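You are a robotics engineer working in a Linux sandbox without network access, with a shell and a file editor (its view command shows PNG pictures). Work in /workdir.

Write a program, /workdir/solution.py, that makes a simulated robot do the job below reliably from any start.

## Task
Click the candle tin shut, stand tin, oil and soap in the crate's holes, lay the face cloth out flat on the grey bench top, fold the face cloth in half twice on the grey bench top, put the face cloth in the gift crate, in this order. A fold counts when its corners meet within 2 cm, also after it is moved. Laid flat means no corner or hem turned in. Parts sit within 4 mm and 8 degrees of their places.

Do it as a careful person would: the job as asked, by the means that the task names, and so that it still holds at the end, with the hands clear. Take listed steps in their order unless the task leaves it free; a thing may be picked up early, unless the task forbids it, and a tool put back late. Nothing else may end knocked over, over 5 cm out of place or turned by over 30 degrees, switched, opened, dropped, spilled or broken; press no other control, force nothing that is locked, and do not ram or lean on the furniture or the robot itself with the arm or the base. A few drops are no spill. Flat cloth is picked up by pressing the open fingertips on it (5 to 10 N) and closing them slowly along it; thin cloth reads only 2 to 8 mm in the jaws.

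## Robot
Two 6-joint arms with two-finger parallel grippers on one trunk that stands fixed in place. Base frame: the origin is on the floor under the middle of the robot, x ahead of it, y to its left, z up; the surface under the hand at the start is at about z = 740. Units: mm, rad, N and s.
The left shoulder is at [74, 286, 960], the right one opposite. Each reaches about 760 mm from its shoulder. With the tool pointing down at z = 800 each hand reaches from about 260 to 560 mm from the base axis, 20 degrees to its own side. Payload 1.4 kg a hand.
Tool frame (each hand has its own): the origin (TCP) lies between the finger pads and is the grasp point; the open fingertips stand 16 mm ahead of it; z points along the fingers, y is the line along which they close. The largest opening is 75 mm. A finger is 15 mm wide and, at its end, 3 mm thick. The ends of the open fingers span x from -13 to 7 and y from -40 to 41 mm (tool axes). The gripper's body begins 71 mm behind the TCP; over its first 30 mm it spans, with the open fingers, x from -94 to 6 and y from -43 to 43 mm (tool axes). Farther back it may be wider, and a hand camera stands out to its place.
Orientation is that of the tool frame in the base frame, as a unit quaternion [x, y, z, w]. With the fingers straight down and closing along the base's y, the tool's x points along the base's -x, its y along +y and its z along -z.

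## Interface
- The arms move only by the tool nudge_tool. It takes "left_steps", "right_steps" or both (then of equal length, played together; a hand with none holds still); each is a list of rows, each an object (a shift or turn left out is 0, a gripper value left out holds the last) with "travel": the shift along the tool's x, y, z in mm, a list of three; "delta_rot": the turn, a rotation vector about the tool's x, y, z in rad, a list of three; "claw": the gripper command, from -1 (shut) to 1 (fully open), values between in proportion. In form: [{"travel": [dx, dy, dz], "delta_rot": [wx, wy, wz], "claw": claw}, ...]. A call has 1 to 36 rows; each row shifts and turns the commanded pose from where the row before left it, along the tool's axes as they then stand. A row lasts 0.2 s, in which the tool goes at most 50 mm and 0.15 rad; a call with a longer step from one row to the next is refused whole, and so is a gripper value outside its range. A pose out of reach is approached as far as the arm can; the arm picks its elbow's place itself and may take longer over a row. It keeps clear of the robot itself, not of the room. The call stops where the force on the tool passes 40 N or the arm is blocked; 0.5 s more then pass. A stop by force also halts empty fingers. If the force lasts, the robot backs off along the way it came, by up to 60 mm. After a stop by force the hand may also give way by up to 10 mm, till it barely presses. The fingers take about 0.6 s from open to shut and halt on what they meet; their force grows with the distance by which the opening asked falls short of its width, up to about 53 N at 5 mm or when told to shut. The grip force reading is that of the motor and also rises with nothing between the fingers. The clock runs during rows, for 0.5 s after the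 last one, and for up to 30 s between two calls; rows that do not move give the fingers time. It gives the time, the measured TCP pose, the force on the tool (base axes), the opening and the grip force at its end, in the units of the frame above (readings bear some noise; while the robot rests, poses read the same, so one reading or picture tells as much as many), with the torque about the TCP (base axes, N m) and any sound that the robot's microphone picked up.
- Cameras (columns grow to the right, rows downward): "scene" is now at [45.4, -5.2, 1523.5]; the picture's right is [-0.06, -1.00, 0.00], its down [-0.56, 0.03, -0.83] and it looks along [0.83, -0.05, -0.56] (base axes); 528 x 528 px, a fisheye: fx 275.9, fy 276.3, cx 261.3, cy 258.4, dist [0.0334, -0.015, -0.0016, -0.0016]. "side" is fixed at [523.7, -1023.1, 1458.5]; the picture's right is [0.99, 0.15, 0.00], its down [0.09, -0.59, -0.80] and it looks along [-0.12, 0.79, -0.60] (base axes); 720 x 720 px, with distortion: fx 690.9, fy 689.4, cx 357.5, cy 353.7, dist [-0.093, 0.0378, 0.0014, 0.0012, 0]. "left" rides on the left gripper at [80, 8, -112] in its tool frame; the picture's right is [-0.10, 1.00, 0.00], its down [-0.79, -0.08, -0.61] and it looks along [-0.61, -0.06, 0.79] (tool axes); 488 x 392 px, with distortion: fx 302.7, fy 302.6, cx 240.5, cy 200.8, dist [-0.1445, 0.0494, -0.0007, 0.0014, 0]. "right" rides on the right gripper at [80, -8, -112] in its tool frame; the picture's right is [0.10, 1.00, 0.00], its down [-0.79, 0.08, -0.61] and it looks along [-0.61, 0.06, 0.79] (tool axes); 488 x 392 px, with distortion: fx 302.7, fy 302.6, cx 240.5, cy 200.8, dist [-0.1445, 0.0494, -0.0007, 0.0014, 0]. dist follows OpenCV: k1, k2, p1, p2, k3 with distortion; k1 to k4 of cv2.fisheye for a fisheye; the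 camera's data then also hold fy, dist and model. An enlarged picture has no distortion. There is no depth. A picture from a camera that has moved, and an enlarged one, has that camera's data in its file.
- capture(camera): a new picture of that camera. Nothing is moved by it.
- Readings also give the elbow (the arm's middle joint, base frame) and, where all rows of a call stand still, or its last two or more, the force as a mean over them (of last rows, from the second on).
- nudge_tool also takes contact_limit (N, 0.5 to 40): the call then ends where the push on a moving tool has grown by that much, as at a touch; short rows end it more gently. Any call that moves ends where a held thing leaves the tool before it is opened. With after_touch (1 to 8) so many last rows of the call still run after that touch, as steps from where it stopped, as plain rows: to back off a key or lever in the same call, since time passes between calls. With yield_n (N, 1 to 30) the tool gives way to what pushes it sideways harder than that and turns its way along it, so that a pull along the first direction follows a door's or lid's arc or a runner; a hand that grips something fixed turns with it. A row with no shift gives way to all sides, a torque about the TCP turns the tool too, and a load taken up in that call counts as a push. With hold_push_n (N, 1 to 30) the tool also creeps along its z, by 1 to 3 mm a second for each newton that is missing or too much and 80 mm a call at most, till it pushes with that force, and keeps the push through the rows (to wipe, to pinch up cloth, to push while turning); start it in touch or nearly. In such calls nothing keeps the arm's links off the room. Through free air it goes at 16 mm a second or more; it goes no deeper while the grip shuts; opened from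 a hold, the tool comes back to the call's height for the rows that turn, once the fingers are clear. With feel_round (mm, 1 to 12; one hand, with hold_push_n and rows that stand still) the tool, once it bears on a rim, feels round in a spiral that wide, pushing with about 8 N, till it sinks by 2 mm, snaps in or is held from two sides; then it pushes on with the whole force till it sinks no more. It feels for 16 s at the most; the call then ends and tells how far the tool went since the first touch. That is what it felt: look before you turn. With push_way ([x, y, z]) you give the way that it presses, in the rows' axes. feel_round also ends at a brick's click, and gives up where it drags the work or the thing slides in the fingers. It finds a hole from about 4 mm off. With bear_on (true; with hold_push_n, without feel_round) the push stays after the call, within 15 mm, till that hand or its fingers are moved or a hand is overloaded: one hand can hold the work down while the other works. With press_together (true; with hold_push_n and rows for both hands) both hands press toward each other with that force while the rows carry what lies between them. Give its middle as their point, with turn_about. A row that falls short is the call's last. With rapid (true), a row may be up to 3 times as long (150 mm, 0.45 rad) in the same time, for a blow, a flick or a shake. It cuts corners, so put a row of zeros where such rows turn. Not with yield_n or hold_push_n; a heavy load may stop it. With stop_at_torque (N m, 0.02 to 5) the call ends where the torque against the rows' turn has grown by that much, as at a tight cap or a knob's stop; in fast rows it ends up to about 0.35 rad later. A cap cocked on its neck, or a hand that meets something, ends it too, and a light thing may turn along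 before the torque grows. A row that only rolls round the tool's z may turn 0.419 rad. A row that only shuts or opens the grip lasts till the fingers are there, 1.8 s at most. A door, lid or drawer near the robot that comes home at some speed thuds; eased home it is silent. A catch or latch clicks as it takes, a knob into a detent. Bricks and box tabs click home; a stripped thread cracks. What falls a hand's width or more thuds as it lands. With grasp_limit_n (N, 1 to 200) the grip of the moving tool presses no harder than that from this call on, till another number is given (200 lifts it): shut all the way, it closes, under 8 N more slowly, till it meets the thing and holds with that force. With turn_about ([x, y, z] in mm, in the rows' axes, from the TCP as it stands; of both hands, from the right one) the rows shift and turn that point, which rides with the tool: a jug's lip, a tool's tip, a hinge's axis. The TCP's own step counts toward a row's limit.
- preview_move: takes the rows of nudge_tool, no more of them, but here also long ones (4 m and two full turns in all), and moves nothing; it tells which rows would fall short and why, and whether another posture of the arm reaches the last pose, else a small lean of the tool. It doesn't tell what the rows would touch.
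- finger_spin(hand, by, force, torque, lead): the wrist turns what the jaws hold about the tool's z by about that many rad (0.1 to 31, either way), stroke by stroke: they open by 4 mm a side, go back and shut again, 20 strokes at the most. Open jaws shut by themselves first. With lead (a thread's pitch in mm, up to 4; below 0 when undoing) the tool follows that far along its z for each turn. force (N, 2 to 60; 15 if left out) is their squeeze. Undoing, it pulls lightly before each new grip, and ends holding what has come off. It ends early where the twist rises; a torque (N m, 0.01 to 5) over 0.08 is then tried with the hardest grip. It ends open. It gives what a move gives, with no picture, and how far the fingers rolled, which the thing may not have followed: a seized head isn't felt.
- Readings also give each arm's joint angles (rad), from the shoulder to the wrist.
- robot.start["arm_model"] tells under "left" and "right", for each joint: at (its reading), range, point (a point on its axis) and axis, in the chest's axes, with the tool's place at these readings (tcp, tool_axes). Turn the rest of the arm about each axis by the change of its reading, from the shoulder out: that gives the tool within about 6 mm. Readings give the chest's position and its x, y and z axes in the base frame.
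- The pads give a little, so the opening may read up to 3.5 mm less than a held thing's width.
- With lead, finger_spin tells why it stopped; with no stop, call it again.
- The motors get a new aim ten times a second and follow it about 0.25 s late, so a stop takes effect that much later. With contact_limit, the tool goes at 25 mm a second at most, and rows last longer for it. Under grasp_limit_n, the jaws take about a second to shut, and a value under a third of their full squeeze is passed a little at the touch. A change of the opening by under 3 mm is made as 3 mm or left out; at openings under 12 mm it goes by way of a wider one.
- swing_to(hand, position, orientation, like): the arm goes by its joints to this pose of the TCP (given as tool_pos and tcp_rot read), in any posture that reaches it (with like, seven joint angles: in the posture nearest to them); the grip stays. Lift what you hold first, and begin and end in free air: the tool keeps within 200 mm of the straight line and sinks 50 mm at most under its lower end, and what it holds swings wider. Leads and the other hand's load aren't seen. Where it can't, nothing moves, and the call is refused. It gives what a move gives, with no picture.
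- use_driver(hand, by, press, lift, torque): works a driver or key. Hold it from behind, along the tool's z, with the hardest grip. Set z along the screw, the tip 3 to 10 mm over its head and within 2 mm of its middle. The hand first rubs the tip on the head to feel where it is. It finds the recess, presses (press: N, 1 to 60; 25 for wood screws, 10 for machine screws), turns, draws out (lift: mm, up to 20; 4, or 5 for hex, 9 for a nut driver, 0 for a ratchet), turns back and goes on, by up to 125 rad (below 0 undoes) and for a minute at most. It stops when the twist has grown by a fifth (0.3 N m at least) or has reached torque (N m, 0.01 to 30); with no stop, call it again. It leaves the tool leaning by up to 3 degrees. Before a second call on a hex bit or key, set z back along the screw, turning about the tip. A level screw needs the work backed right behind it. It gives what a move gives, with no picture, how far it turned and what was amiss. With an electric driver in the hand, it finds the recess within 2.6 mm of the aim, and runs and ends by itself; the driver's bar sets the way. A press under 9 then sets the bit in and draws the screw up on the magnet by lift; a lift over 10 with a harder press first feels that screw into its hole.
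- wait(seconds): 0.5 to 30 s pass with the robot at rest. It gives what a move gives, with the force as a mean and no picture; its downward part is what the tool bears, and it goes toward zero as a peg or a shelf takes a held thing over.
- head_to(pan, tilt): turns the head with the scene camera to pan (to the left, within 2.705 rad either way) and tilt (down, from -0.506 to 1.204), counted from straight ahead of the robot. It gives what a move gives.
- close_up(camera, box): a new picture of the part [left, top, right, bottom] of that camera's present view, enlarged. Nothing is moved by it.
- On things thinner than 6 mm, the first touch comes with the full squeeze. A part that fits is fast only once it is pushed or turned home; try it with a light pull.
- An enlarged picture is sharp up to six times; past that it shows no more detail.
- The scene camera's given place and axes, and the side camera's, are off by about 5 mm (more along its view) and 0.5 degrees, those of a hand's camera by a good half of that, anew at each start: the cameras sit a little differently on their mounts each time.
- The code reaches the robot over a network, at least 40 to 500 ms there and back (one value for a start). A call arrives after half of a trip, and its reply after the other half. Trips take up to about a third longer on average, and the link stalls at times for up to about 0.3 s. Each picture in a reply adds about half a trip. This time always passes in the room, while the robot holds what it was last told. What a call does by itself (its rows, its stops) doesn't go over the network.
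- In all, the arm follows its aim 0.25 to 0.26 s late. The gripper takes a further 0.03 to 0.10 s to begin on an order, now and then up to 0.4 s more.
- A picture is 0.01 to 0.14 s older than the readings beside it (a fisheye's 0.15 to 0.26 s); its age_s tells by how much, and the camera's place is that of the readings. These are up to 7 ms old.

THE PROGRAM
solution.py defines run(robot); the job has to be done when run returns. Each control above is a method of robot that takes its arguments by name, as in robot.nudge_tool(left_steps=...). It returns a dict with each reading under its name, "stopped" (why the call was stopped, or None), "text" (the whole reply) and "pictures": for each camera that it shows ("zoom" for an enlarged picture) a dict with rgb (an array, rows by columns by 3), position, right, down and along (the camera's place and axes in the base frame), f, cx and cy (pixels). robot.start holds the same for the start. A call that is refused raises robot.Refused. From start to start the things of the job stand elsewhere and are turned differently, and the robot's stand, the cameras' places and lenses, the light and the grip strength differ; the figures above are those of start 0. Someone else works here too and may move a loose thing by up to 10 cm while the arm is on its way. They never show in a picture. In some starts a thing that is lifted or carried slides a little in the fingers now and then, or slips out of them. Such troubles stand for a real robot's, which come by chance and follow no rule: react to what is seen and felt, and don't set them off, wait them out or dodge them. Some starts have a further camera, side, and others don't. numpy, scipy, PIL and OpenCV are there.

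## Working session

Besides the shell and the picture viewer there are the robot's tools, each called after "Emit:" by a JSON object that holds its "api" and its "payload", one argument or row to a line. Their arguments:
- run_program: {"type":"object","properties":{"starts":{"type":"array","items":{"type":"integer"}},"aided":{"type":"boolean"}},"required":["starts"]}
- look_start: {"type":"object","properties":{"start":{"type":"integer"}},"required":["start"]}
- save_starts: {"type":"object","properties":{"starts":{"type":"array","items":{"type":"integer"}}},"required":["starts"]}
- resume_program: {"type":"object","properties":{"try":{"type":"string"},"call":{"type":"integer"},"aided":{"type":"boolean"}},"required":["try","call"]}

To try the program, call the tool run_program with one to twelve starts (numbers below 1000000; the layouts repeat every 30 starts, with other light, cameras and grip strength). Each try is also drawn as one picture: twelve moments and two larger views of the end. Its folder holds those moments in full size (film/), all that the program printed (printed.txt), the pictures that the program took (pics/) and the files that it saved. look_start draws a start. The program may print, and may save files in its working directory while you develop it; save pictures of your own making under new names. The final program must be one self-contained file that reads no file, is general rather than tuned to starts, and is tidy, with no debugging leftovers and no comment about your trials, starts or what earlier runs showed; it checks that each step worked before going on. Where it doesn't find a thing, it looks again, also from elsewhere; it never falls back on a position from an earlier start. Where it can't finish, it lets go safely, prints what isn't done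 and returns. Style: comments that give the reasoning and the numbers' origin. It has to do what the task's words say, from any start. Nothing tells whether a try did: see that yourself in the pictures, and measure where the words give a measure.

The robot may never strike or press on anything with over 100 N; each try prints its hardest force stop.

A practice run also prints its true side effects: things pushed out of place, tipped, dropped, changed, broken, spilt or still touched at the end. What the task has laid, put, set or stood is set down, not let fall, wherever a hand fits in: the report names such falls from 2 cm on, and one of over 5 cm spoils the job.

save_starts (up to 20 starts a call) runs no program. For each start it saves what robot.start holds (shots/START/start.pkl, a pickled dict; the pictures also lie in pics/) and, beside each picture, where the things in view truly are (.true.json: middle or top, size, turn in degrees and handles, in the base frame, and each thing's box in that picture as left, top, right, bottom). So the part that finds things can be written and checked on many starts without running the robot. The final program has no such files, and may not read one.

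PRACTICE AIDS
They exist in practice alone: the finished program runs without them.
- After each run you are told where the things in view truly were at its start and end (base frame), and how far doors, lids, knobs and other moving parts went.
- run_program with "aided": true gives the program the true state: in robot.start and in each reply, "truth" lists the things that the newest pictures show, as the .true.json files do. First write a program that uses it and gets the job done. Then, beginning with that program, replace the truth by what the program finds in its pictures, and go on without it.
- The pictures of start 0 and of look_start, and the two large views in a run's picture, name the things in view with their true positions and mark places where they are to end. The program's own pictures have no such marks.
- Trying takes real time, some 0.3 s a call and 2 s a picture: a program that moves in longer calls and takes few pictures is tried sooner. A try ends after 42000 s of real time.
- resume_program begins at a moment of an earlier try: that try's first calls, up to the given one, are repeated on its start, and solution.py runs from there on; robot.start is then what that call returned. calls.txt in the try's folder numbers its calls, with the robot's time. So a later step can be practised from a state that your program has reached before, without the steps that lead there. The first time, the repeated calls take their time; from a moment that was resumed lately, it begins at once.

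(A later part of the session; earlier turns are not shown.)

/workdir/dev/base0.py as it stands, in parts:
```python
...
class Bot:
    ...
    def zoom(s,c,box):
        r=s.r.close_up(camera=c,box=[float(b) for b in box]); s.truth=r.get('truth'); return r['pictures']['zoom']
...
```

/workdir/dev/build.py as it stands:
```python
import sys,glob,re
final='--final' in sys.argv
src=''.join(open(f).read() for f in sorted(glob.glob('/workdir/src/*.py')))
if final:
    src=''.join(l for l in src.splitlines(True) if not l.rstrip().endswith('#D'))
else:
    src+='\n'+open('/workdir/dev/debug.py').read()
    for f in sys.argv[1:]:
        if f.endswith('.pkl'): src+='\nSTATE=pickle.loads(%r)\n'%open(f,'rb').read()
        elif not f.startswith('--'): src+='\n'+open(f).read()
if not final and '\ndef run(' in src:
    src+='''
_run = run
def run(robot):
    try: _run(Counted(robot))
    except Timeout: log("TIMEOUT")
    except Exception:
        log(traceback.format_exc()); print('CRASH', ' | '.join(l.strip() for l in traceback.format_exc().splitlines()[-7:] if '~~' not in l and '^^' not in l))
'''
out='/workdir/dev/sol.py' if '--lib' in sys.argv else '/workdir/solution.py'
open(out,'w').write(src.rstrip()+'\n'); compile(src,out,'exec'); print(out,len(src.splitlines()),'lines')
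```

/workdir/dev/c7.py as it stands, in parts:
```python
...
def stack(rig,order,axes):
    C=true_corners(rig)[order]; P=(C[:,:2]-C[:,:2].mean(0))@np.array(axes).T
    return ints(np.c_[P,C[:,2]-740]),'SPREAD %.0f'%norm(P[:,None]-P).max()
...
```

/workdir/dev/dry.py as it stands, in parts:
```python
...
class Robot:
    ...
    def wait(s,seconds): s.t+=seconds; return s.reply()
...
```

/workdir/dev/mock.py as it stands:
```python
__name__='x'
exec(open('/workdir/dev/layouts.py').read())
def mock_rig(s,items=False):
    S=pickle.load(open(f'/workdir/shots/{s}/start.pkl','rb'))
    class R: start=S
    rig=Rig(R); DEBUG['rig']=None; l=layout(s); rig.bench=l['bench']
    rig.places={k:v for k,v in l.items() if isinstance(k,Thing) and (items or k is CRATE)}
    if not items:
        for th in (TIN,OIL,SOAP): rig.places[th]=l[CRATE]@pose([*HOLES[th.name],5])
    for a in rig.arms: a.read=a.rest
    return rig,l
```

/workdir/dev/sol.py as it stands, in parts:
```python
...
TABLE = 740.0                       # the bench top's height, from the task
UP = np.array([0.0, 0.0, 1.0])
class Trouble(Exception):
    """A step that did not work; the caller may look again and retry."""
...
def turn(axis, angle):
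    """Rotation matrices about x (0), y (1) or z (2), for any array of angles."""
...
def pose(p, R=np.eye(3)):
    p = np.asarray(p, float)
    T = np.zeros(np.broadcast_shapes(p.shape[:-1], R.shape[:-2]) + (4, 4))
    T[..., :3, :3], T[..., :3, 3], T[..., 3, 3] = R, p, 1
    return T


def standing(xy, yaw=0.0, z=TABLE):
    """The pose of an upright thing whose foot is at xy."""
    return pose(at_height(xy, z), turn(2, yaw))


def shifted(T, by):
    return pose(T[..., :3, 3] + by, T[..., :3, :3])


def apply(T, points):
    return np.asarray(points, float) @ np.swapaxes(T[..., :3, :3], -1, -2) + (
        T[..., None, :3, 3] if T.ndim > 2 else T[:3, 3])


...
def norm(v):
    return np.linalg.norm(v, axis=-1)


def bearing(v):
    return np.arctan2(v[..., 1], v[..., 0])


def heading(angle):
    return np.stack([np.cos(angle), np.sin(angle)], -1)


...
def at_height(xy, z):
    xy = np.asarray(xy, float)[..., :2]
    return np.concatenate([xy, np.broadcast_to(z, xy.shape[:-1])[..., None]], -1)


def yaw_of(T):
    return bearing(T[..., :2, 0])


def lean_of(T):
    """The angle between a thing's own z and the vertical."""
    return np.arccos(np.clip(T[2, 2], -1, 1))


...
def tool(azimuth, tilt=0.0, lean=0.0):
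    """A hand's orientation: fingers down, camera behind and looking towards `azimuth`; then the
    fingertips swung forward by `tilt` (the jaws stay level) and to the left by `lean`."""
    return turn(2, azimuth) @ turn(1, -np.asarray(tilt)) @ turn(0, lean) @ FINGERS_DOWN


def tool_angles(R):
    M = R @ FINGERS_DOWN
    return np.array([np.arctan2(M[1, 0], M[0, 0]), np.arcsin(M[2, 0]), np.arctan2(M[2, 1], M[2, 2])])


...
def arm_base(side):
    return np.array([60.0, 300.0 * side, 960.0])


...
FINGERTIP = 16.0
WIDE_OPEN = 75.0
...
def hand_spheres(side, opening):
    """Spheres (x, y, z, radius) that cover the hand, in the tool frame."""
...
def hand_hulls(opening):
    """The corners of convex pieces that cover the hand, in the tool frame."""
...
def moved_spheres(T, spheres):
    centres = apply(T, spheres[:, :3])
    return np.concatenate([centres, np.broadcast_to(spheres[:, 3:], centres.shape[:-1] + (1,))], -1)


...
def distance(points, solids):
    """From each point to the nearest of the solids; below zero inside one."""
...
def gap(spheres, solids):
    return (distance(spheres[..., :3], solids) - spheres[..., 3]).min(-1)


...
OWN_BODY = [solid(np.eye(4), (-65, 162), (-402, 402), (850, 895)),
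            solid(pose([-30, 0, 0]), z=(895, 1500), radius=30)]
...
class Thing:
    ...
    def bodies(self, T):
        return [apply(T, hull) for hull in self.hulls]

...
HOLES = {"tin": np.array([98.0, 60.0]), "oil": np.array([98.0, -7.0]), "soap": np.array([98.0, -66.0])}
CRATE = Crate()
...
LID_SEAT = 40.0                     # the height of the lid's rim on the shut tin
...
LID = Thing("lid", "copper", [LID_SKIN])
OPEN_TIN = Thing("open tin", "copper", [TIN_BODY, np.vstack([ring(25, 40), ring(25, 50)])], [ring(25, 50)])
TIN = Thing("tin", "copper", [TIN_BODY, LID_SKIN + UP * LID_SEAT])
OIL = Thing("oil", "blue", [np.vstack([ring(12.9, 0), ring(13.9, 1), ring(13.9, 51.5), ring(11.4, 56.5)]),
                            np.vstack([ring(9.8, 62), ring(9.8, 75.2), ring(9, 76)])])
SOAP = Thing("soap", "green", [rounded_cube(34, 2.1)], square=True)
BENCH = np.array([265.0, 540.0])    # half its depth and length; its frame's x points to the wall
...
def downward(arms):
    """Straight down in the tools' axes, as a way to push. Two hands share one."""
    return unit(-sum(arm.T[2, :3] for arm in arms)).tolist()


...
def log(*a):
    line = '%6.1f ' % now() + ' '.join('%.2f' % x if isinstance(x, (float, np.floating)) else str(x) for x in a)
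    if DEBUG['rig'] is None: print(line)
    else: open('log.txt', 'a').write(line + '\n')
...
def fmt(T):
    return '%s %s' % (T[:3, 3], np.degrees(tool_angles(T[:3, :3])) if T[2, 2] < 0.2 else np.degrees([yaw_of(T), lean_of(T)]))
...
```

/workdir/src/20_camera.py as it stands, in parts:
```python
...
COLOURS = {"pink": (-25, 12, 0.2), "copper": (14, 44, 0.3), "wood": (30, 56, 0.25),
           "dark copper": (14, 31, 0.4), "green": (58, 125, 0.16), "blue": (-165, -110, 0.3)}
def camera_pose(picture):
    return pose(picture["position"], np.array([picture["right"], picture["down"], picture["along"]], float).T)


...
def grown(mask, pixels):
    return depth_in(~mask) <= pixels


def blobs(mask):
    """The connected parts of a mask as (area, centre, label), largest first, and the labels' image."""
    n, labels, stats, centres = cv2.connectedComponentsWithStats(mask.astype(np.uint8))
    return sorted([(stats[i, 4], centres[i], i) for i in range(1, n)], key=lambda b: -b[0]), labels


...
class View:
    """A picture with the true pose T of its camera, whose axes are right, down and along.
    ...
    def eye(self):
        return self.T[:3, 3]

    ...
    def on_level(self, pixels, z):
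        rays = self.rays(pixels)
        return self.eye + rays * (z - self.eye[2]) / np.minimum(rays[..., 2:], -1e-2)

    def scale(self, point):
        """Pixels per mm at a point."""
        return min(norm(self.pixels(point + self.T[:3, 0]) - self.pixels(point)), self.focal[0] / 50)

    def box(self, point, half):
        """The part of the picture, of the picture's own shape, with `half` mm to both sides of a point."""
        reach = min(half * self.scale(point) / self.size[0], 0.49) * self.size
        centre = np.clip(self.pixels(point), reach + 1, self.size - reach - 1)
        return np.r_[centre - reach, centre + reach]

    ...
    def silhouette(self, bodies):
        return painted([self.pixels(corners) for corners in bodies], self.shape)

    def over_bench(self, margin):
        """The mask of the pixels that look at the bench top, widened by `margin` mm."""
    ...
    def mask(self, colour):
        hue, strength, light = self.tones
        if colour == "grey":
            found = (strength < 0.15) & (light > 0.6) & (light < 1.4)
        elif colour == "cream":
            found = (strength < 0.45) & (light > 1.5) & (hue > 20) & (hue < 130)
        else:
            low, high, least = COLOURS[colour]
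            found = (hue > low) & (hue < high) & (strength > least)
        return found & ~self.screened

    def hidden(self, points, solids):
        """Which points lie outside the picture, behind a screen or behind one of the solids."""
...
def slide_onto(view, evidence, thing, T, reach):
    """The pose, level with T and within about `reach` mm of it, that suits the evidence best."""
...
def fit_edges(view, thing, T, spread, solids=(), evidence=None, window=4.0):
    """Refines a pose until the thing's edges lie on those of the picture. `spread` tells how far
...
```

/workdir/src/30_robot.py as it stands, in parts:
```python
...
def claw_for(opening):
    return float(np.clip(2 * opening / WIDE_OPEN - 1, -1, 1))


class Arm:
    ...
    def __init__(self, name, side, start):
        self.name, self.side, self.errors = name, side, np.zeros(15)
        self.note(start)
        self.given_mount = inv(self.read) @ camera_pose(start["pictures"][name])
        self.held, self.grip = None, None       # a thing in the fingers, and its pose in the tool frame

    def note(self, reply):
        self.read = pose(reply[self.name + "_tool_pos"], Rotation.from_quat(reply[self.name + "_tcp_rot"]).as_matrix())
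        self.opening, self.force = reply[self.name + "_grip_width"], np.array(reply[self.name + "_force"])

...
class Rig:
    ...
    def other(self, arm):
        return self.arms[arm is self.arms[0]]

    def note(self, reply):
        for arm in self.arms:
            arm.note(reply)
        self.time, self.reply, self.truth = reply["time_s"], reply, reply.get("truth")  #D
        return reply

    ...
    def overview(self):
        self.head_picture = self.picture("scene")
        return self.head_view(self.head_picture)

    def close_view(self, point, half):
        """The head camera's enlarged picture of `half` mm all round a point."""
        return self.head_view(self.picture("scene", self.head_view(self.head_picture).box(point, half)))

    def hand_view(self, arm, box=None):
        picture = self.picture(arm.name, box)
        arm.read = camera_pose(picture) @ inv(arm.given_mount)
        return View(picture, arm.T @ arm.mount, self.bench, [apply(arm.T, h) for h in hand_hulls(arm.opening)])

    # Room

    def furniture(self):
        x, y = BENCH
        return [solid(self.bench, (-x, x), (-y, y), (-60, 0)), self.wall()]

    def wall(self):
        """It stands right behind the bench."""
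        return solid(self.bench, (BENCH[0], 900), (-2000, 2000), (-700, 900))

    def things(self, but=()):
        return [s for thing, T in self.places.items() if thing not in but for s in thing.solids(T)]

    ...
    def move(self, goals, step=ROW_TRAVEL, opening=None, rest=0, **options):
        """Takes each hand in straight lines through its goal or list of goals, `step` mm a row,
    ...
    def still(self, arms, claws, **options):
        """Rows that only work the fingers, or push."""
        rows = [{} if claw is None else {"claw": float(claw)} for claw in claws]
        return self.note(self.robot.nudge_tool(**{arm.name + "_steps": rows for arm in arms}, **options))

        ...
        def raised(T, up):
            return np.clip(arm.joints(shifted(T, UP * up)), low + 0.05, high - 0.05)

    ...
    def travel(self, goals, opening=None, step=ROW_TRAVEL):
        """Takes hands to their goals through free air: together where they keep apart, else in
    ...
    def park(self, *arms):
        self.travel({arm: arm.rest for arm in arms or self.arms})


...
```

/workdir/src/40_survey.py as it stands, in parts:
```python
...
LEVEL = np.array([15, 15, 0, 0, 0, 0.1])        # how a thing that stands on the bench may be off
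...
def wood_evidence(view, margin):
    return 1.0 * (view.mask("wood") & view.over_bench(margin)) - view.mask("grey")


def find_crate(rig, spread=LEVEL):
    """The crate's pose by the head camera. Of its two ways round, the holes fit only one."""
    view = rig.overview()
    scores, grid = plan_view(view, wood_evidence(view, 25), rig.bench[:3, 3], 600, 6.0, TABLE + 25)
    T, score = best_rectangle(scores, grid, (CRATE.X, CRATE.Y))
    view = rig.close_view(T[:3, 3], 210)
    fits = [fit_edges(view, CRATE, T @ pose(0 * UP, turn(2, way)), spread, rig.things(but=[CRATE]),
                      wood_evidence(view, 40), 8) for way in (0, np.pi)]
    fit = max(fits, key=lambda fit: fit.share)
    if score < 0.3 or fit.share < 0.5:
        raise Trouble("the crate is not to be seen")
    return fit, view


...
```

View /workdir/dev/m1.png

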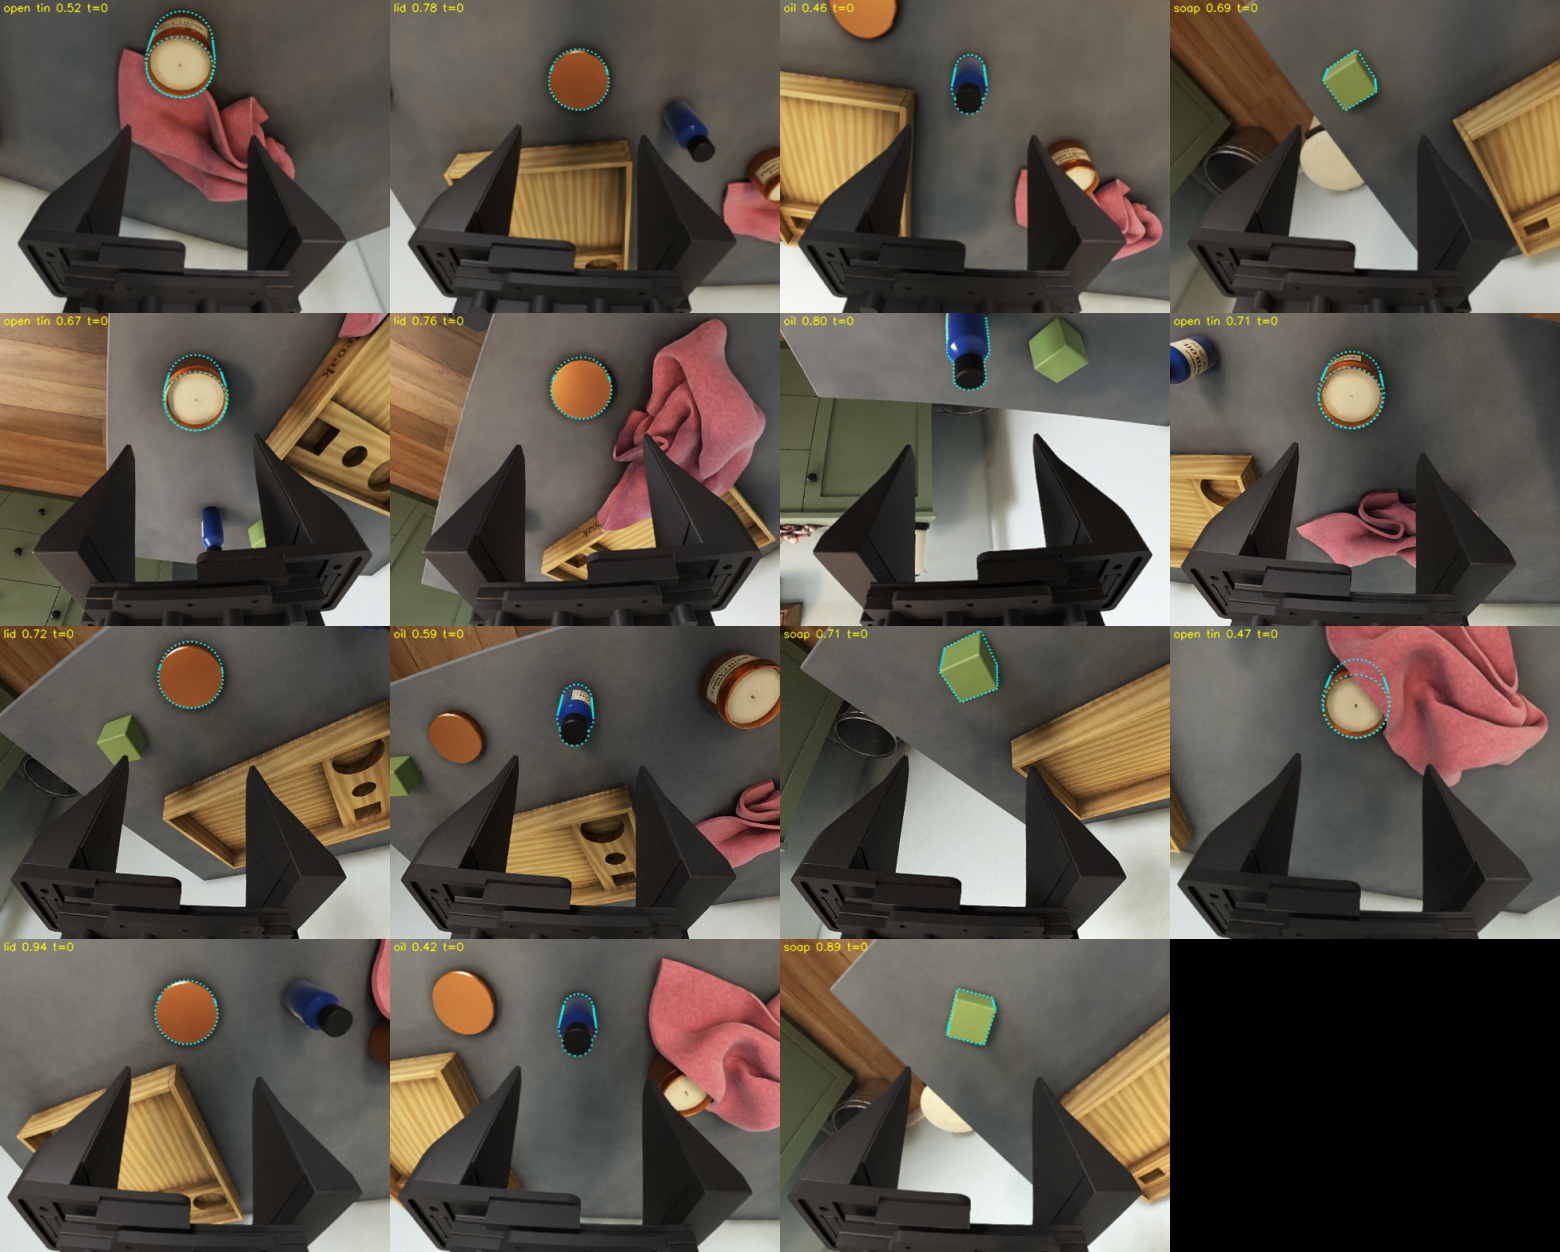

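```bash
cd /workdir; python3 - <<'E'
s=open('src/20_camera.py').read()
s=s.replace('''        else:
            low, high, least = COLOURS[colour]''','''        elif colour == "black":
            found = light < 0.4
        else:
            low, high, least = COLOURS[colour]''')
open('src/20_camera.py','w').write(s)
s=open('src/30_robot.py').read()
s=s.replace('''        return View(picture, arm.T @ arm.mount, self.bench, [apply(arm.T, h) for h in hand_hulls(arm.opening)])
''','''        return View(picture, arm.T @ arm.mount, self.bench, [apply(arm.T, h) for h in hand_hulls(arm.opening)])

    def hand_close_view(self, arm, point, half):
        """A hand camera's enlarged picture of `half` mm all round a point."""
        return self.hand_view(arm, View(self.robot.start["pictures"][arm.name], arm.T @ arm.mount).box(point, half))
''')
s=s.replace('self.robot.start["pictures"][arm.name], arm.T','arm.lens, arm.T')
s=s.replace('''        self.given_mount = inv(self.read) @ camera_pose(start["pictures"][name])
''','''        self.lens = start["pictures"][name]
        self.given_mount = inv(self.read) @ camera_pose(self.lens)
''')
open('src/30_robot.py','w').write(s)
E
cat > src/45_finding.py <<'E'


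# ------------------------------------------------- finding the small things
LYING = pose(0 * UP, turn(1, np.pi / 2))
TURNED = np.array([15, 15, 0, 0, 0, 0.3])       # how a cube of unknown turn may be off
PLACED = np.array([4, 4, 3, 0.015, 0.015, 0.03])        # how a known thing may be off for a hand's camera


def evidence_for(rig, view, thing):
    """+1 where a pixel has the thing's colour, -1 on the bare bench, 0 where it tells nothing."""
    found, per_mm = view.mask(thing.colour), view.focal[0] / (view.eye[2] - TABLE)
    if thing.colour == "copper":        # the crate's wood and the floor are of much the same colour
        crate = grown(view.silhouette(CRATE.bodies(rig.places[CRATE])), 2)
        found = np.where(crate, view.mask("dark copper"), found & view.over_bench(8))
    if thing in (OPEN_TIN, TIN, OIL):   # wax, labels and the bottle's cap
        trim = view.mask("cream") & view.over_bench(0) | view.mask("black") & (thing is OIL)
        found = found | (trim & grown(found, 25 * per_mm))
    others = [body for other, T in rig.places.items() if other is not thing and other.colour == thing.colour
              for body in other.bodies(T)]
    return 1.0 * (found & view.over_bench(60) & ~view.silhouette(others)) - view.mask("grey")


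def postures(thing, xy, tipped=False):
    """The ways in which a thing may rest with its middle over xy."""
    if tipped:
        return [standing(xy, yaw, TABLE + thing.radius) @ LYING @ pose(-thing.middle) for yaw in np.arange(16) * np.pi / 8]
    return [standing(xy, yaw) for yaw in ((0, 0.52, -0.52) if thing.square else (0,))]


def locate(rig, view, thing, guesses, reach):
    """The fit of a thing that rests within `reach` mm of one of the guesses, or None."""
    evidence = evidence_for(rig, view, thing)
    T, score = max((slide_onto(view, evidence, thing, T, reach) for T in guesses), key=lambda found: found[1])
    if score < 0.5:
        log("locate", thing.name, fmt(T), "score", score)  #D
        return None
    spread = (0, 15, 15, 0.3, 0, 0) if lean_of(T) > 0.6 else TURNED if thing.square else LEVEL
    fit = fit_edges(view, thing, T, spread, rig.things(but=[thing]), evidence, 8)
    log("locate", thing.name, fmt(fit.T), "score", score, "share", fit.share)  #D
    merit = (fit.share + score) / 2
    return fit._replace(share=merit) if fit.share > 0.3 and merit > 0.55 else None


def sightings(rig, view, thing):
    """The middles of the largest patches of a thing's colour that are no other thing's."""
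    found, _ = blobs(cv2.morphologyEx(np.uint8(evidence_for(rig, view, thing) > 0), cv2.MORPH_OPEN, np.ones((2, 2))))
    spots = [(area, view.on_level(centre, TABLE + thing.height / 2)) for area, centre, _ in found[:4]]
    return [spot for area, spot in spots if area > 0.5 * (thing.radius * view.scale(spot)) ** 2]


def identify(rig, view, zoom, wanted):
    """Looks closely, by `zoom`, at each patch of the wanted things' colours and notes what it is.
    A thing counts as tipped over only if that fits clearly better."""
    for thing in wanted:
        for spot in [] if thing in rig.places else sightings(rig, view, thing):
            kinds = [kind for kind in wanted if kind.colour == thing.colour and kind not in rig.places]
            if not kinds or distance(spot, rig.things(but=[CRATE])) < 10:
                continue
            close = zoom(spot, 85)
            fits = []
            for kind, tipped in product(kinds, (False, True)):
                if not tipped or kind in (TIN, OIL) and max([0] + [merit for merit, _, _ in fits]) < 0.75:
                    fit = locate(rig, close, kind, postures(kind, spot, tipped), 35)
                    fits += [(fit.share - 0.1 * tipped, kind, fit.T)] if fit else []
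            if fits:
                _, kind, T = max(fits, key=lambda found: found[0])
                rig.places[kind] = T


def lookouts(rig, points):
    """Yields hands and poses from which the most of the points not yet seen show above the fingers."""
    rng, n, choices = np.random.default_rng(3), 1500, []
    for arm in rig.arms:
        way = rng.uniform(-1.2, 1.2, n)
        tcp = at_height(arm_base(arm.side)[:2] + rng.uniform(180, 520, (n, 1)) * heading(way), TABLE + rng.uniform(150, 280, n))
        T = pose(tcp, tool(way + rng.uniform(-1.9, 1.9, n), rng.uniform(-0.3, 0.3, n)))
        T = T[arm.slack(T) > 0.15]
        T = T[rig.room(arm, T, WIDE_OPEN, rig.other(arm).rest) > 35]
        local = apply(inv(T @ arm.mount), points)
        across, down = local[..., 0] / local[..., 2], local[..., 1] / local[..., 2]
        choices += zip([arm] * len(T), T, (abs(across) < 0.65) & (down > -0.52) & (down < 0) & (local[..., 2] > 0))
    unseen = np.ones(len(points), bool)
    for _ in range(6):
        arm, T, seen = max(choices, key=lambda choice: (choice[2] & unseen).sum())
        if (seen & unseen).any():
            unseen &= ~seen
            yield arm, T


def still_there(rig, view, thing):
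    """Whether a thing is where it was; one that the view doesn't show is taken to be."""
    T = rig.places[thing]
    corners = np.vstack(thing.bodies(T))
    if view.hidden(corners[::5], OWN_BODY + rig.things(but=[thing, CRATE])).mean() > 0.3:
        return True
    found, score = slide_onto(view, evidence_for(rig, view, thing), thing, T, 12)
    return score > 0.3 and norm((found - T)[:3, 3]) < 10


def track_crate(rig):
    """Notes where the crate now stands; what stands in its holes goes with it."""
    old = rig.places[CRATE]
    seated = [thing for thing in (TIN, OIL, SOAP) if is_seated(rig, thing)]
    kept = {thing: inv(old) @ rig.places.pop(thing) for thing in seated}
    try:
        view = rig.close_view(old[:3, 3], 230)
        evidence, contents = wood_evidence(view, 40), [s for thing, T in kept.items() for s in thing.solids(old @ T)]
        fit = fit_edges(view, CRATE, old, LEVEL, rig.things(but=[CRATE]) + contents + rig.cloth, evidence, 8)
        if fit.share < 0.6:
            fit = find_crate(rig, near=old)[0]
        rig.places[CRATE] = standing(fit.T[:2, 3], yaw_of(fit.T))
        log("crate", fmt(fit.T), fit.share, "moved", (fit.T - old)[:2, 3])  #D
    finally:
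        rig.places.update({thing: rig.places[CRATE] @ T for thing, T in kept.items()})


def seat_of(rig, thing):
    return rig.places[CRATE] @ pose(at_height(HOLES[thing.name], CRATE.FLOOR))


def is_seated(rig, thing):
    return thing in rig.places and norm((rig.places[thing] - seat_of(rig, thing))[:3, 3]) < 0.5


def look_round(rig, wanted):
    """Brings the places of the crate and of the wanted things up to date, since someone may have
    moved them. What the head cannot see, the hands look for. Gives the things that are not found."""
    rig.park()
    rig.note(rig.robot.wait(seconds=0.5))
    track_crate(rig)
    view = rig.overview()
    for thing in wanted:
        if thing in rig.places and not is_seated(rig, thing) and not still_there(rig, view, thing):
            del rig.places[thing]
    identify(rig, view, rig.close_view, wanted)
    if set(wanted) - set(rig.places):
        grid = np.stack(np.meshgrid(*[np.arange(30 - half, half - 20, 40) for half in BENCH]), -1).reshape(-1, 2)
        points = apply(rig.bench, at_height(grid, 5))
        points = points[np.min([norm(points - arm_base(side)) for side in (1, -1)], 0) < 780]
        sight = points + np.linspace(0.03, 0.3, 20)[:, None, None] * (view.eye - points)
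        behind = distance(sight, OWN_BODY + rig.things() + rig.cloth).min(0) < 30
        for arm, T in lookouts(rig, points[behind]):
            rig.travel({arm: T, rig.other(arm): rig.other(arm).rest}, WIDE_OPEN)
            identify(rig, rig.hand_view(arm), lambda spot, half: rig.hand_close_view(arm, spot, half), wanted)
            if not set(wanted) - set(rig.places):
                break
    return [thing for thing in wanted if thing not in rig.places]
E
python3 - <<'E'
s=open('/workdir/src/40_survey.py').read()
s=s.replace('''def find_crate(rig, spread=LEVEL):
    """The crate's pose by the head camera. Of its two ways round, the holes fit only one."""''','''def find_crate(rig, spread=LEVEL, near=None):
    """The crate's pose by the head camera. Of its two ways round, the holes fit only one; if its
    last pose is given as `near`, it has not turned right round since."""''')
s=s.replace('''    fits = [fit_edges(view, CRATE, T @ pose(0 * UP, turn(2, way)), spread, rig.things(but=[CRATE]),
                      wood_evidence(view, 40), 8) for way in (0, np.pi)]
    fit = max(fits, key=lambda fit: fit.share)
    if score < 0.3 or fit.share < 0.5:''','''    ways = [T @ pose(0 * UP, turn(2, way)) for way in (0, np.pi)]
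    fits = [fit_edges(view, CRATE, way, spread, rig.things(but=[CRATE]), wood_evidence(view, 40), 8)
            for way in ways if near is None or way[:3, 0] @ near[:3, 0] > 0]
    fit = max(fits, key=lambda fit: fit.share)
    if score < 0.2 or fit.share < 0.4:''')
open('/workdir/src/40_survey.py','w').write(s)
E
cat > src/50_placing.py <<'E'


# -------------------------------------------------- moving the small things
# How high on each thing the fingertips reach. On the tin and the bottle they stay above the
# crate's rim when these stand in their holes, and on the soap above the block.
GRIP_HEIGHT = {LID: 2.5, OPEN_TIN: 20.0, TIN: 38.0, OIL: 36.0, SOAP: 20.5}
TILTS = np.array([0, 0.15, 0.3, 0.42, 0.54, 0.65, 0.75, 0.84, 0.92, 1.0])
SQUEEZE = 35.0                      # holds against a 25 N push, as the pads grip well
IN_HAND = np.array([3, 3, 3, 0.06, 0.06, 0.06])     # how a thing may shift in the fingers

# The arm, its TCP's pose in the thing's frame as it takes it and as it sets it down, and the target.
Transfer = namedtuple("Transfer", "arm take give target cost")


def grips_on(thing, askew=False):
    """TCP poses in a thing's frame, by tilt and azimuth, with the lowest part of the fingertips on
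    its axis. A cube that is taken askew turns its faces to the jaws as they shut."""
    azimuths = np.arange(4) * np.pi / 2 if thing.square and not askew else np.arange(24) * np.pi / 12
    R = tool(azimuths, TILTS[:, None])
    edge = np.minimum(TILTS / 0.7, 0.7)[:, None, None]
    return pose(UP * (GRIP_HEIGHT[thing] + 6 * (1 - edge) * abs(R[..., 2:, 0])) - FINGERTIP * R[..., 2] - 6 * edge * R[..., 0], R)


def backed(T, by, up=0.0):
    """A hand's pose drawn back along its fingers, and raised."""
    return shifted(T, up * UP - by * T[..., :3, 2])


def hovering(T, thing):
    """The pose from which a hand looks at a thing before it takes it at T."""
    return backed(T, thing.height - GRIP_HEIGHT[thing] + 32, 12)


def grip_costs(rig, arm, T, opening, but):
    """What it costs to have a hand at the poses T, and a little above and behind; infinite where
    the arm doesn't reach or touches something."""
    slack = np.minimum(arm.slack(T), np.minimum(arm.slack(backed(T, 0, 35)), arm.slack(backed(T, 55, 25))))
    cost, within = np.full(slack.shape, np.inf), slack > 0.04
    if within.any():
        hand, T = hand_spheres(arm.side, opening), T[within]
        solids = rig.things(but) + rig.cloth + [rig.wall()]
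        room = np.min([rig.room(arm, T, opening, rig.other(arm).rest, solids),
                       gap(moved_spheres(backed(T, 30, 8), hand), solids),
                       gap(moved_spheres(T, hand[hand[:, 2] < -20]), rig.furniture()) - 2], 0)
        cost[within] = np.where(room > 1.5, np.maximum(10 - room, 0) / 20 + 1.5 * np.maximum(0.3 - slack[within], 0), np.inf)
    return cost


def plan_transfer(rig, thing, targets, costs=(0.0,), start=None, askew=False):
    """The cheapest Transfer of a thing, from its place or from `start`, to one of the targets, or
    None. An upright hand is the stiffest, so tilt costs."""
    takes, gives, plans = grips_on(thing, askew), grips_on(thing), []
    start, width = rig.places[thing] if start is None else start, 2 * thing.radius
    for arm in rig.arms:
        taking = grip_costs(rig, arm, start @ takes, min(width * (1 + 0.35 * askew) + 14, WIDE_OPEN), [thing])
        taking += np.where(abs((start @ takes)[..., 2, 1]) < 0.1, 0, np.inf)        # the jaws stay level
        if askew:
            taking += np.array([0, 0.1, 0.4, np.inf, 0.4, 0.1] * 4)
        for target, extra in zip(targets, costs) if np.isfinite(taking.min()) else ():
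            giving = grip_costs(rig, arm, target @ gives, width + 7, [thing] + [OPEN_TIN] * (thing is LID))
            total = TILTS + taking.min(1) + giving.min(1) + extra
            k = np.argmin(total)
            plans.append(Transfer(arm, takes[k, np.argmin(taking[k])], gives[k, np.argmin(giving[k])], target, total[k]))
    return min([plan for plan in plans if np.isfinite(plan.cost)], key=lambda plan: plan.cost, default=None)


def plan_move(rig, thing, towards, avoid=()):
    """A Transfer of a thing to a free spot of the bench, in the head's sight and near a point."""
    grid = np.stack(np.meshgrid(*[np.arange(50 - half, half - 45, 25) for half in BENCH]), -1).reshape(-1, 2)
    spots = apply(rig.bench, at_height(grid, 10))
    room = distance(spots, rig.things(but=[thing]) + rig.cloth + list(avoid)) - thing.radius
    costs = norm(spots[:, :2] - towards[:2]) / 300 + np.maximum(60 - room, 0) / 50
    costs += np.maximum(np.min([norm((spots - arm_base(side))[:, :2]) for side in (1, -1)], 0) - 450, 0) / 150
    best = [k for k in np.argsort(costs) if room[k] > 22 and distance(spots[k] + 120 * UP, OWN_BODY) > 90][:60:6]
    targets = [standing(spots[k], bearing(spots[k] - arm_base(np.sign(spots[k, 1]) or 1))) for k in best]
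    return plan_transfer(rig, thing, targets, costs[best]) or thing.square and plan_transfer(
        rig, thing, targets, costs[best], askew=True) or None


def settle(rig, arm, T, **options):
    """Goes to a pose, and then takes out what the soft joints have left."""
    return rig.move({arm: T}, 20, **options) or norm((T - arm.T)[:3, 3]) > 0.4 and rig.move({arm: T})


def take(rig, thing, plan):
    """Looks at a thing from just above, grips it and lifts it."""
    arm, width, known = plan.arm, 2 * thing.radius, rig.places[thing]
    opening = min(width * (1.35 if thing.square else 1) + 16, WIDE_OPEN)
    rig.travel({arm: hovering(known @ plan.take, thing), rig.other(arm): rig.other(arm).rest}, WIDE_OPEN)
    fit = locate(rig, rig.hand_close_view(arm, apply(known, thing.middle), 75), thing, [known], 20)
    if fit is None or norm((fit.T - known)[:3, 3]) > 15:
        del rig.places[thing]
        raise Trouble(f"the {thing.name} is not where it was")
    rig.places[thing] = T = fit.T if thing.square or lean_of(known) > 0.6 else pose(fit.T[:3, 3], known[:3, :3])
    rig.move({arm: backed(T @ plan.take, thing.height - GRIP_HEIGHT[thing] + 8, 3)}, 20, opening)
    if settle(rig, arm, T @ plan.take, contact_limit=8):
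        rig.move({arm: hovering(T @ plan.take, thing)}, 20)
        raise Trouble(f"the fingers met something on their way to the {thing.name}")
    rig.still([arm], [-1, None], grasp_limit_n=SQUEEZE)
    log("gripped", thing.name, arm.opening, "off", (inv(arm.T) @ T @ plan.take)[:3, 3], arm.force)  #D
    if abs(arm.opening + 1.5 - width) > 4:
        release(rig, arm, thing)
        raise Trouble(f"the {thing.name} is not squarely in the fingers")
    # The jaws centre it, and its own turn no longer matters: it counts as held the way it is to be set down.
    arm.held, arm.grip = thing, inv(arm.T) @ rig.places.pop(thing) @ plan.take @ inv(plan.give)
    arm.grip[1, 3] = 0.0
    arm.grip[:3, :3] = plan.give[:3, :3].T
    rig.move({arm: [backed(arm.T, 0, 10), backed(arm.T, 15, 35)]}, 15)


def release(rig, arm, thing):
    """Opens the fingers just clear of a thing and draws them back."""
    arm.held = None
    rig.still([arm], [claw_for(max(arm.opening + 1.5, 2 * thing.radius) + 7), None], grasp_limit_n=200)
    rig.move({arm: [backed(arm.T, 12, 8), hovering(arm.T, thing)]}, 15)


def check_hold(rig, arm):
    """Measures how the thing sits in the fingers, where it may have slid."""
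    thing = arm.held
    if arm.opening < 2 * thing.radius - 6:
        raise Trouble(f"the {thing.name} slipped out of the fingers")
    view = rig.hand_close_view(arm, apply(arm.T @ arm.grip, thing.middle), 62)
    fit = fit_edges(view, thing, arm.T @ arm.grip, IN_HAND * (1, 1, 1, 1, 1, thing.square), (), None, 5)
    if fit.share < 0.45:
        fit = fit_edges(view, thing, arm.T @ arm.grip, 3 * IN_HAND * (1, 1, 1, 1, 1, thing.square), (),
                        evidence_for(rig, view, thing), 20)
    log("hold", thing.name, fit.share, "shift", (fit.T - arm.T @ arm.grip)[:3, 3], "lean", np.degrees(lean_of(fit.T)), np.sqrt(np.diag(fit.covariance))[:3])  #D
    if fit.share > 0.35:
        arm.grip = inv(arm.T) @ fit.T


def sight_seat(rig, arm, base):
    """Measures the crate or the open tin, with the held thing just above it."""
    known = rig.places[base]
    spot = seat_of(rig, arm.held)[:3, 3] if base is CRATE else apply(known, base.middle)
    view = rig.hand_close_view(arm, spot, 110 if base is CRATE else 60)
    view.screens += arm.held.bodies(arm.T @ arm.grip)
    fit = fit_edges(view, base, known, PLACED, rig.things(but=[base]), None, 8)
    log("seat", base.name, fit.share, "shift", apply(fit.T @ inv(known), spot) - spot, np.degrees([yaw_of(fit.T) - yaw_of(known), lean_of(fit.T)]))  #D
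    if fit.share < 0.45:
        raise Trouble(f"the {base.name} is not where it was")
    return fit.T @ inv(known)


def lower(rig, arm, target, start):
    """Lowers the held thing from `start` mm above its target till it bears. Gives how far above
    the target it then is."""
    T = target @ inv(arm.grip)
    settle(rig, arm, backed(T, 0, start))
    rig.move({arm: backed(T, 0, -8)}, 3, contact_limit=5)
    log("lowered", arm.held.name, (arm.T - T)[:3, 3], arm.force, rig.reply["text"][-200:].replace("\n", " ") if "click" in rig.reply["text"] else "")  #D
    return (arm.T - T)[2, 3]


def set_down(rig, arm, target):
    """Stands the held thing on the bench and lets go."""
    thing = arm.held
    rig.travel({arm: backed(target @ inv(arm.grip), 10, 30)})
    check_hold(rig, arm)
    lower(rig, arm, target, 8)
    rig.places[thing] = standing((arm.T @ arm.grip)[:2, 3], yaw_of(arm.T @ arm.grip))
    release(rig, arm, thing)


def give_up_hold(rig, arm, back):
    """After trouble: puts what the hand still holds back at the place that it came from."""
    if arm.held and arm.opening > 2 * arm.held.radius - 6:
        rig.move({arm: backed(arm.T, 10, 25)}, 12)
        set_down(rig, arm, back)
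    elif arm.held:
        arm.held = None
        rig.still([arm], [1, None], grasp_limit_n=200)


def carry_to(rig, thing, plan, deliver):
    """Takes a thing and has `deliver` set it down; it is put back if that fails."""
    back = standing(rig.places[thing][:2, 3], yaw_of(rig.places[thing] @ plan.take @ inv(plan.give)))
    log("transfer", thing.name, plan.arm.name, fmt(rig.places[thing] @ plan.take), "->", fmt(plan.target @ plan.give), plan.cost)  #D
    try:
        take(rig, thing, plan)
        deliver(rig, plan.arm, plan.target)
    finally:
        give_up_hold(rig, plan.arm, back)


def move_thing(rig, thing, towards, avoid=()):
    plan = plan_move(rig, thing, towards, avoid)
    if plan is None:
        raise Trouble(f"no hand can move the {thing.name}")
    carry_to(rig, thing, plan, set_down)


def aim_at_seat(rig, arm, base, target, depth):
    """Brings the held thing over a seat that it is to enter by `depth`, and measures both in the
    same hand's pictures, so that the arm's errors drop out. Gives the target as seen."""
    rig.travel({arm: backed(target @ inv(arm.grip), 45, depth + 10)})
    check_hold(rig, arm)
    return sight_seat(rig, arm, base) @ target


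def insert(rig, arm, target):
    """Stands the held thing in its hole. On the rim, it feels round for the hole."""
    thing, depth = arm.held, CRATE.BLOCK_TOP - CRATE.FLOOR
    seen = aim_at_seat(rig, arm, CRATE, target, depth)
    rig.move({arm: backed(seen @ inv(arm.grip), 8, depth + 14)}, 20)
    above = lower(rig, arm, seen, depth + 4)
    for feel in (dict(), dict(feel_round=4), dict(feel_round=7)):
        if above > 4:
            reply = rig.still([arm], [None] * 6, hold_push_n=9, push_way=downward([arm]), **feel)
            above = ((arm.T @ arm.grip) - seen)[2, 3]
            log("pushed", feel, ((arm.T @ arm.grip) - seen)[:3, 3], reply["text"][-260:].replace("\n", " "))  #D
    if above > 4:
        raise Trouble(f"the {thing.name} did not go into its hole")
    release(rig, arm, thing)
    view = rig.hand_close_view(arm, apply(seen, thing.middle), 62)
    fit = fit_edges(view, thing, seen, PLACED, rig.things(), None, 5)
    log("seated", thing.name, fit.share, (fit.T - seen)[:3, 3], np.degrees(lean_of(fit.T)))  #D
    if fit.share > 0.35 and norm((fit.T - seen)[:3, 3]) < 7:
        rig.places[thing] = target
    else:
        raise Trouble(f"the {thing.name} is not seen standing in its hole")


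def click_shut(rig, arm, target):
    """Sets the held lid on the tin and presses, harder and harder, till it clicks."""
    seen = aim_at_seat(rig, arm, OPEN_TIN, target, OPEN_TIN.height - LID_SEAT)
    rig.move({arm: backed(seen @ inv(arm.grip), 8, 24)}, 20)
    above = lower(rig, arm, seen, 14)
    clicked = "click" in rig.reply["text"]
    for push in (dict(hold_push_n=8, feel_round=4),) * int(above > 7) + tuple(dict(hold_push_n=n) for n in (12, 20, 30)):
        if not clicked:
            reply = rig.still([arm], [None] * 12, push_way=downward([arm]), **push)
            clicked = "click" in reply["text"]
            log("pushed", push, ((arm.T @ arm.grip) - seen)[:3, 3], arm.force, {k: v for k, v in reply.items() if k not in ("text", "pictures", "truth") and not k.startswith(("left", "right", "chest", "head"))})  #D
    if not clicked:
        raise Trouble("the lid did not click")
    rig.move({arm: seen @ inv(arm.grip)}, 5)
    del rig.places[OPEN_TIN]
    rig.places[TIN] = standing((arm.T @ arm.grip)[:2, 3])
    release(rig, arm, LID)
E
python3 dev/build.py --lib
cat > dev/f2.py <<'E'
exec(open('/workdir/dev/mock.py').read())
import sys
def d(p): return '%s%2.0f/%.1f'%(p.arm.name[0],np.degrees(tool_angles(p.give[:3,:3])[1]),p.cost) if p else '   --  '
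for s in eval(sys.argv[1]):
    rig,l=mock_rig(s,True); t=time.time()
    if len(rig.places)<5: print(s,'missing',[k.name for k in rig.places]); continue
    out=[d(plan_transfer(rig,LID,[shifted(rig.places[OPEN_TIN],UP*40)]))]
    del rig.places[LID]; rig.places[TIN]=rig.places.pop(OPEN_TIN)
    for th in (TIN,OIL,SOAP):
        out.append(d(plan_transfer(rig,th,[seat_of(rig,th)]))+' ('+d(plan_move(rig,th,np.array([400,-150.])))+')'); rig.places[th]=seat_of(rig,th)
    print(s,' | '.join(out),'%.1f s'%(time.time()-t))
E
python3 dev/f2.py "range(30)"
```

```text
/workdir/dev/sol.py 2334 lines
0 r 0/0.1 | r53/0.9 (r 0/0.2) | r48/0.8 (r 0/0.0) | r48/1.2 (r 0/0.0) 0.6 s
1 r 0/0.3 | r43/0.8 (r 0/0.4) | r31/0.5 (r 0/0.0) | r24/0.7 (r 0/0.0) 0.6 s
2 l 0/0.0 | r17/0.3 (l 0/0.3) | r24/0.4 (l 0/0.4) | r 0/0.3 (r 0/0.1) 0.6 s
3 r 0/0.0 | r 0/0.0 (r 0/0.1) | r 0/0.0 (r 0/0.0) | r 0/0.3 (r 0/0.0) 0.6 s
4 r 0/0.0 | r24/0.4 (r 0/0.1) | r 0/0.1 (r 0/0.1) | r 0/0.3 (r 0/0.1) 0.4 s
5 r 0/0.0 | r 0/0.0 (r 0/0.0) | r 0/0.0 (r 0/0.0) | r 0/0.3 (r 0/0.0) 0.6 s
6 r 0/0.0 | r24/0.4 (r 0/0.0) | r 0/0.5 (r 0/0.3) | r 9/0.5 (r 0/0.0) 0.5 s
7 r 0/0.0 | r 0/0.1 (r 0/0.0) | r 0/0.3 (r 0/0.0) | r24/0.8 (r 0/0.0) 0.5 s
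8 r 0/0.0 | r24/0.4 (r 0/0.4) | l31/0.5 (r 0/0.1) |    --   (r17/0.5) 0.6 s
9 r 0/0.0 | r57/1.0 (r 0/0.0) |    --   (r 0/0.0) |    --   (r 0/0.0) 0.5 s
10 r 0/0.0 | r 0/0.0 (r 0/0.0) | r 0/0.0 (r 0/0.0) | r 0/0.3 (r 0/0.0) 0.5 s
11 r 0/0.0 | r24/0.5 (r 0/0.0) | r31/0.5 (r 0/0.0) | r43/1.2 (r 0/0.0) 0.5 s
12 l 0/0.0 | r37/0.7 (l 0/0.6) | r 0/0.2 (r 0/0.2) | r 9/0.5 (r 0/0.1) 0.7 s
13 r24/0.4 | r24/0.4 (l24/0.5) | r 0/0.2 (r 0/0.0) | r 0/0.4 (r 0/0.0) 0.6 s
14 r 0/0.0 | r 9/0.3 (r 0/0.0) | r24/0.4 (r 0/0.0) | r37/0.9 (r 0/0.0) 0.4 s
15 r 0/0.0 | r31/0.6 (r 0/0.1) | r17/0.3 (r 0/0.0) | r 0/0.4 (r 0/0.0) 0.5 s
16 l 0/0.1 | r24/0.4 (l 0/0.5) | r24/0.4 (r 0/0.2) | r31/0.8 (r 0/0.0) 0.7 s
17 r 0/0.0 | r 0/0.0 (r 0/0.0) | r 0/0.1 (r 0/0.0) | r17/0.6 (r 0/0.0) 0.5 s
18 r 0/0.0 | r37/0.7 (r 0/0.1) | r31/0.5 (r 0/0.2) | r53/1.2 (r53/1.0) 0.6 s
19 l 0/0.0 | l31/0.5 (l 0/0.7) | l37/0.7 (l37/1.4) | l57/1.5 (l53/2.0) 0.5 s
20 r 0/0.0 | r 0/0.0 (r 0/0.0) | r 0/0.0 (r 0/0.0) | r 9/0.5 (r 0/0.0) 0.5 s
21 r 0/0.0 | r 9/0.2 (r 0/0.0) | r 0/0.0 (r 0/0.0) | r 0/0.3 (r 0/0.0) 0.5 s
22 r 0/0.0 | r17/0.3 (r 0/0.0) | r24/0.5 (r 0/0.0) | r37/1.3 (r 0/0.0) 0.5 s
23 r 0/0.0 | r 0/0.0 (r 0/0.0) | r 9/0.2 (r 0/0.2) | r24/0.7 (r 0/0.0) 0.5 s
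24 r31/0.5 |    --   (r 0/0.1) | r57/1.0 (r 0/0.1) | r43/1.0 (r17/0.4) 0.5 s
25 r 0/0.0 | r53/0.9 (r 0/0.1) | r43/0.8 (r 0/0.1) | r43/1.1 (r 0/0.0) 0.5 s
26 r 0/0.0 | r 0/0.1 (r 0/0.0) | r17/0.3 (r 0/0.0) | r24/0.7 (r 0/0.0) 0.6 s
27 r 0/0.0 |    --   (r 0/0.1) | r57/1.0 (r31/0.6) | r43/1.0 (r 0/0.1) 0.7 s
28 r 0/0.0 | r 0/0.4 (r 0/0.2) | r 0/0.0 (r 0/0.2) | r 0/0.3 (r 0/0.2) 1.1 s
29 r 0/0.0 | r48/0.8 (r 0/0.0) | r37/0.7 (r 0/0.0) | r37/1.0 (r 0/0.0) 0.9 s
```

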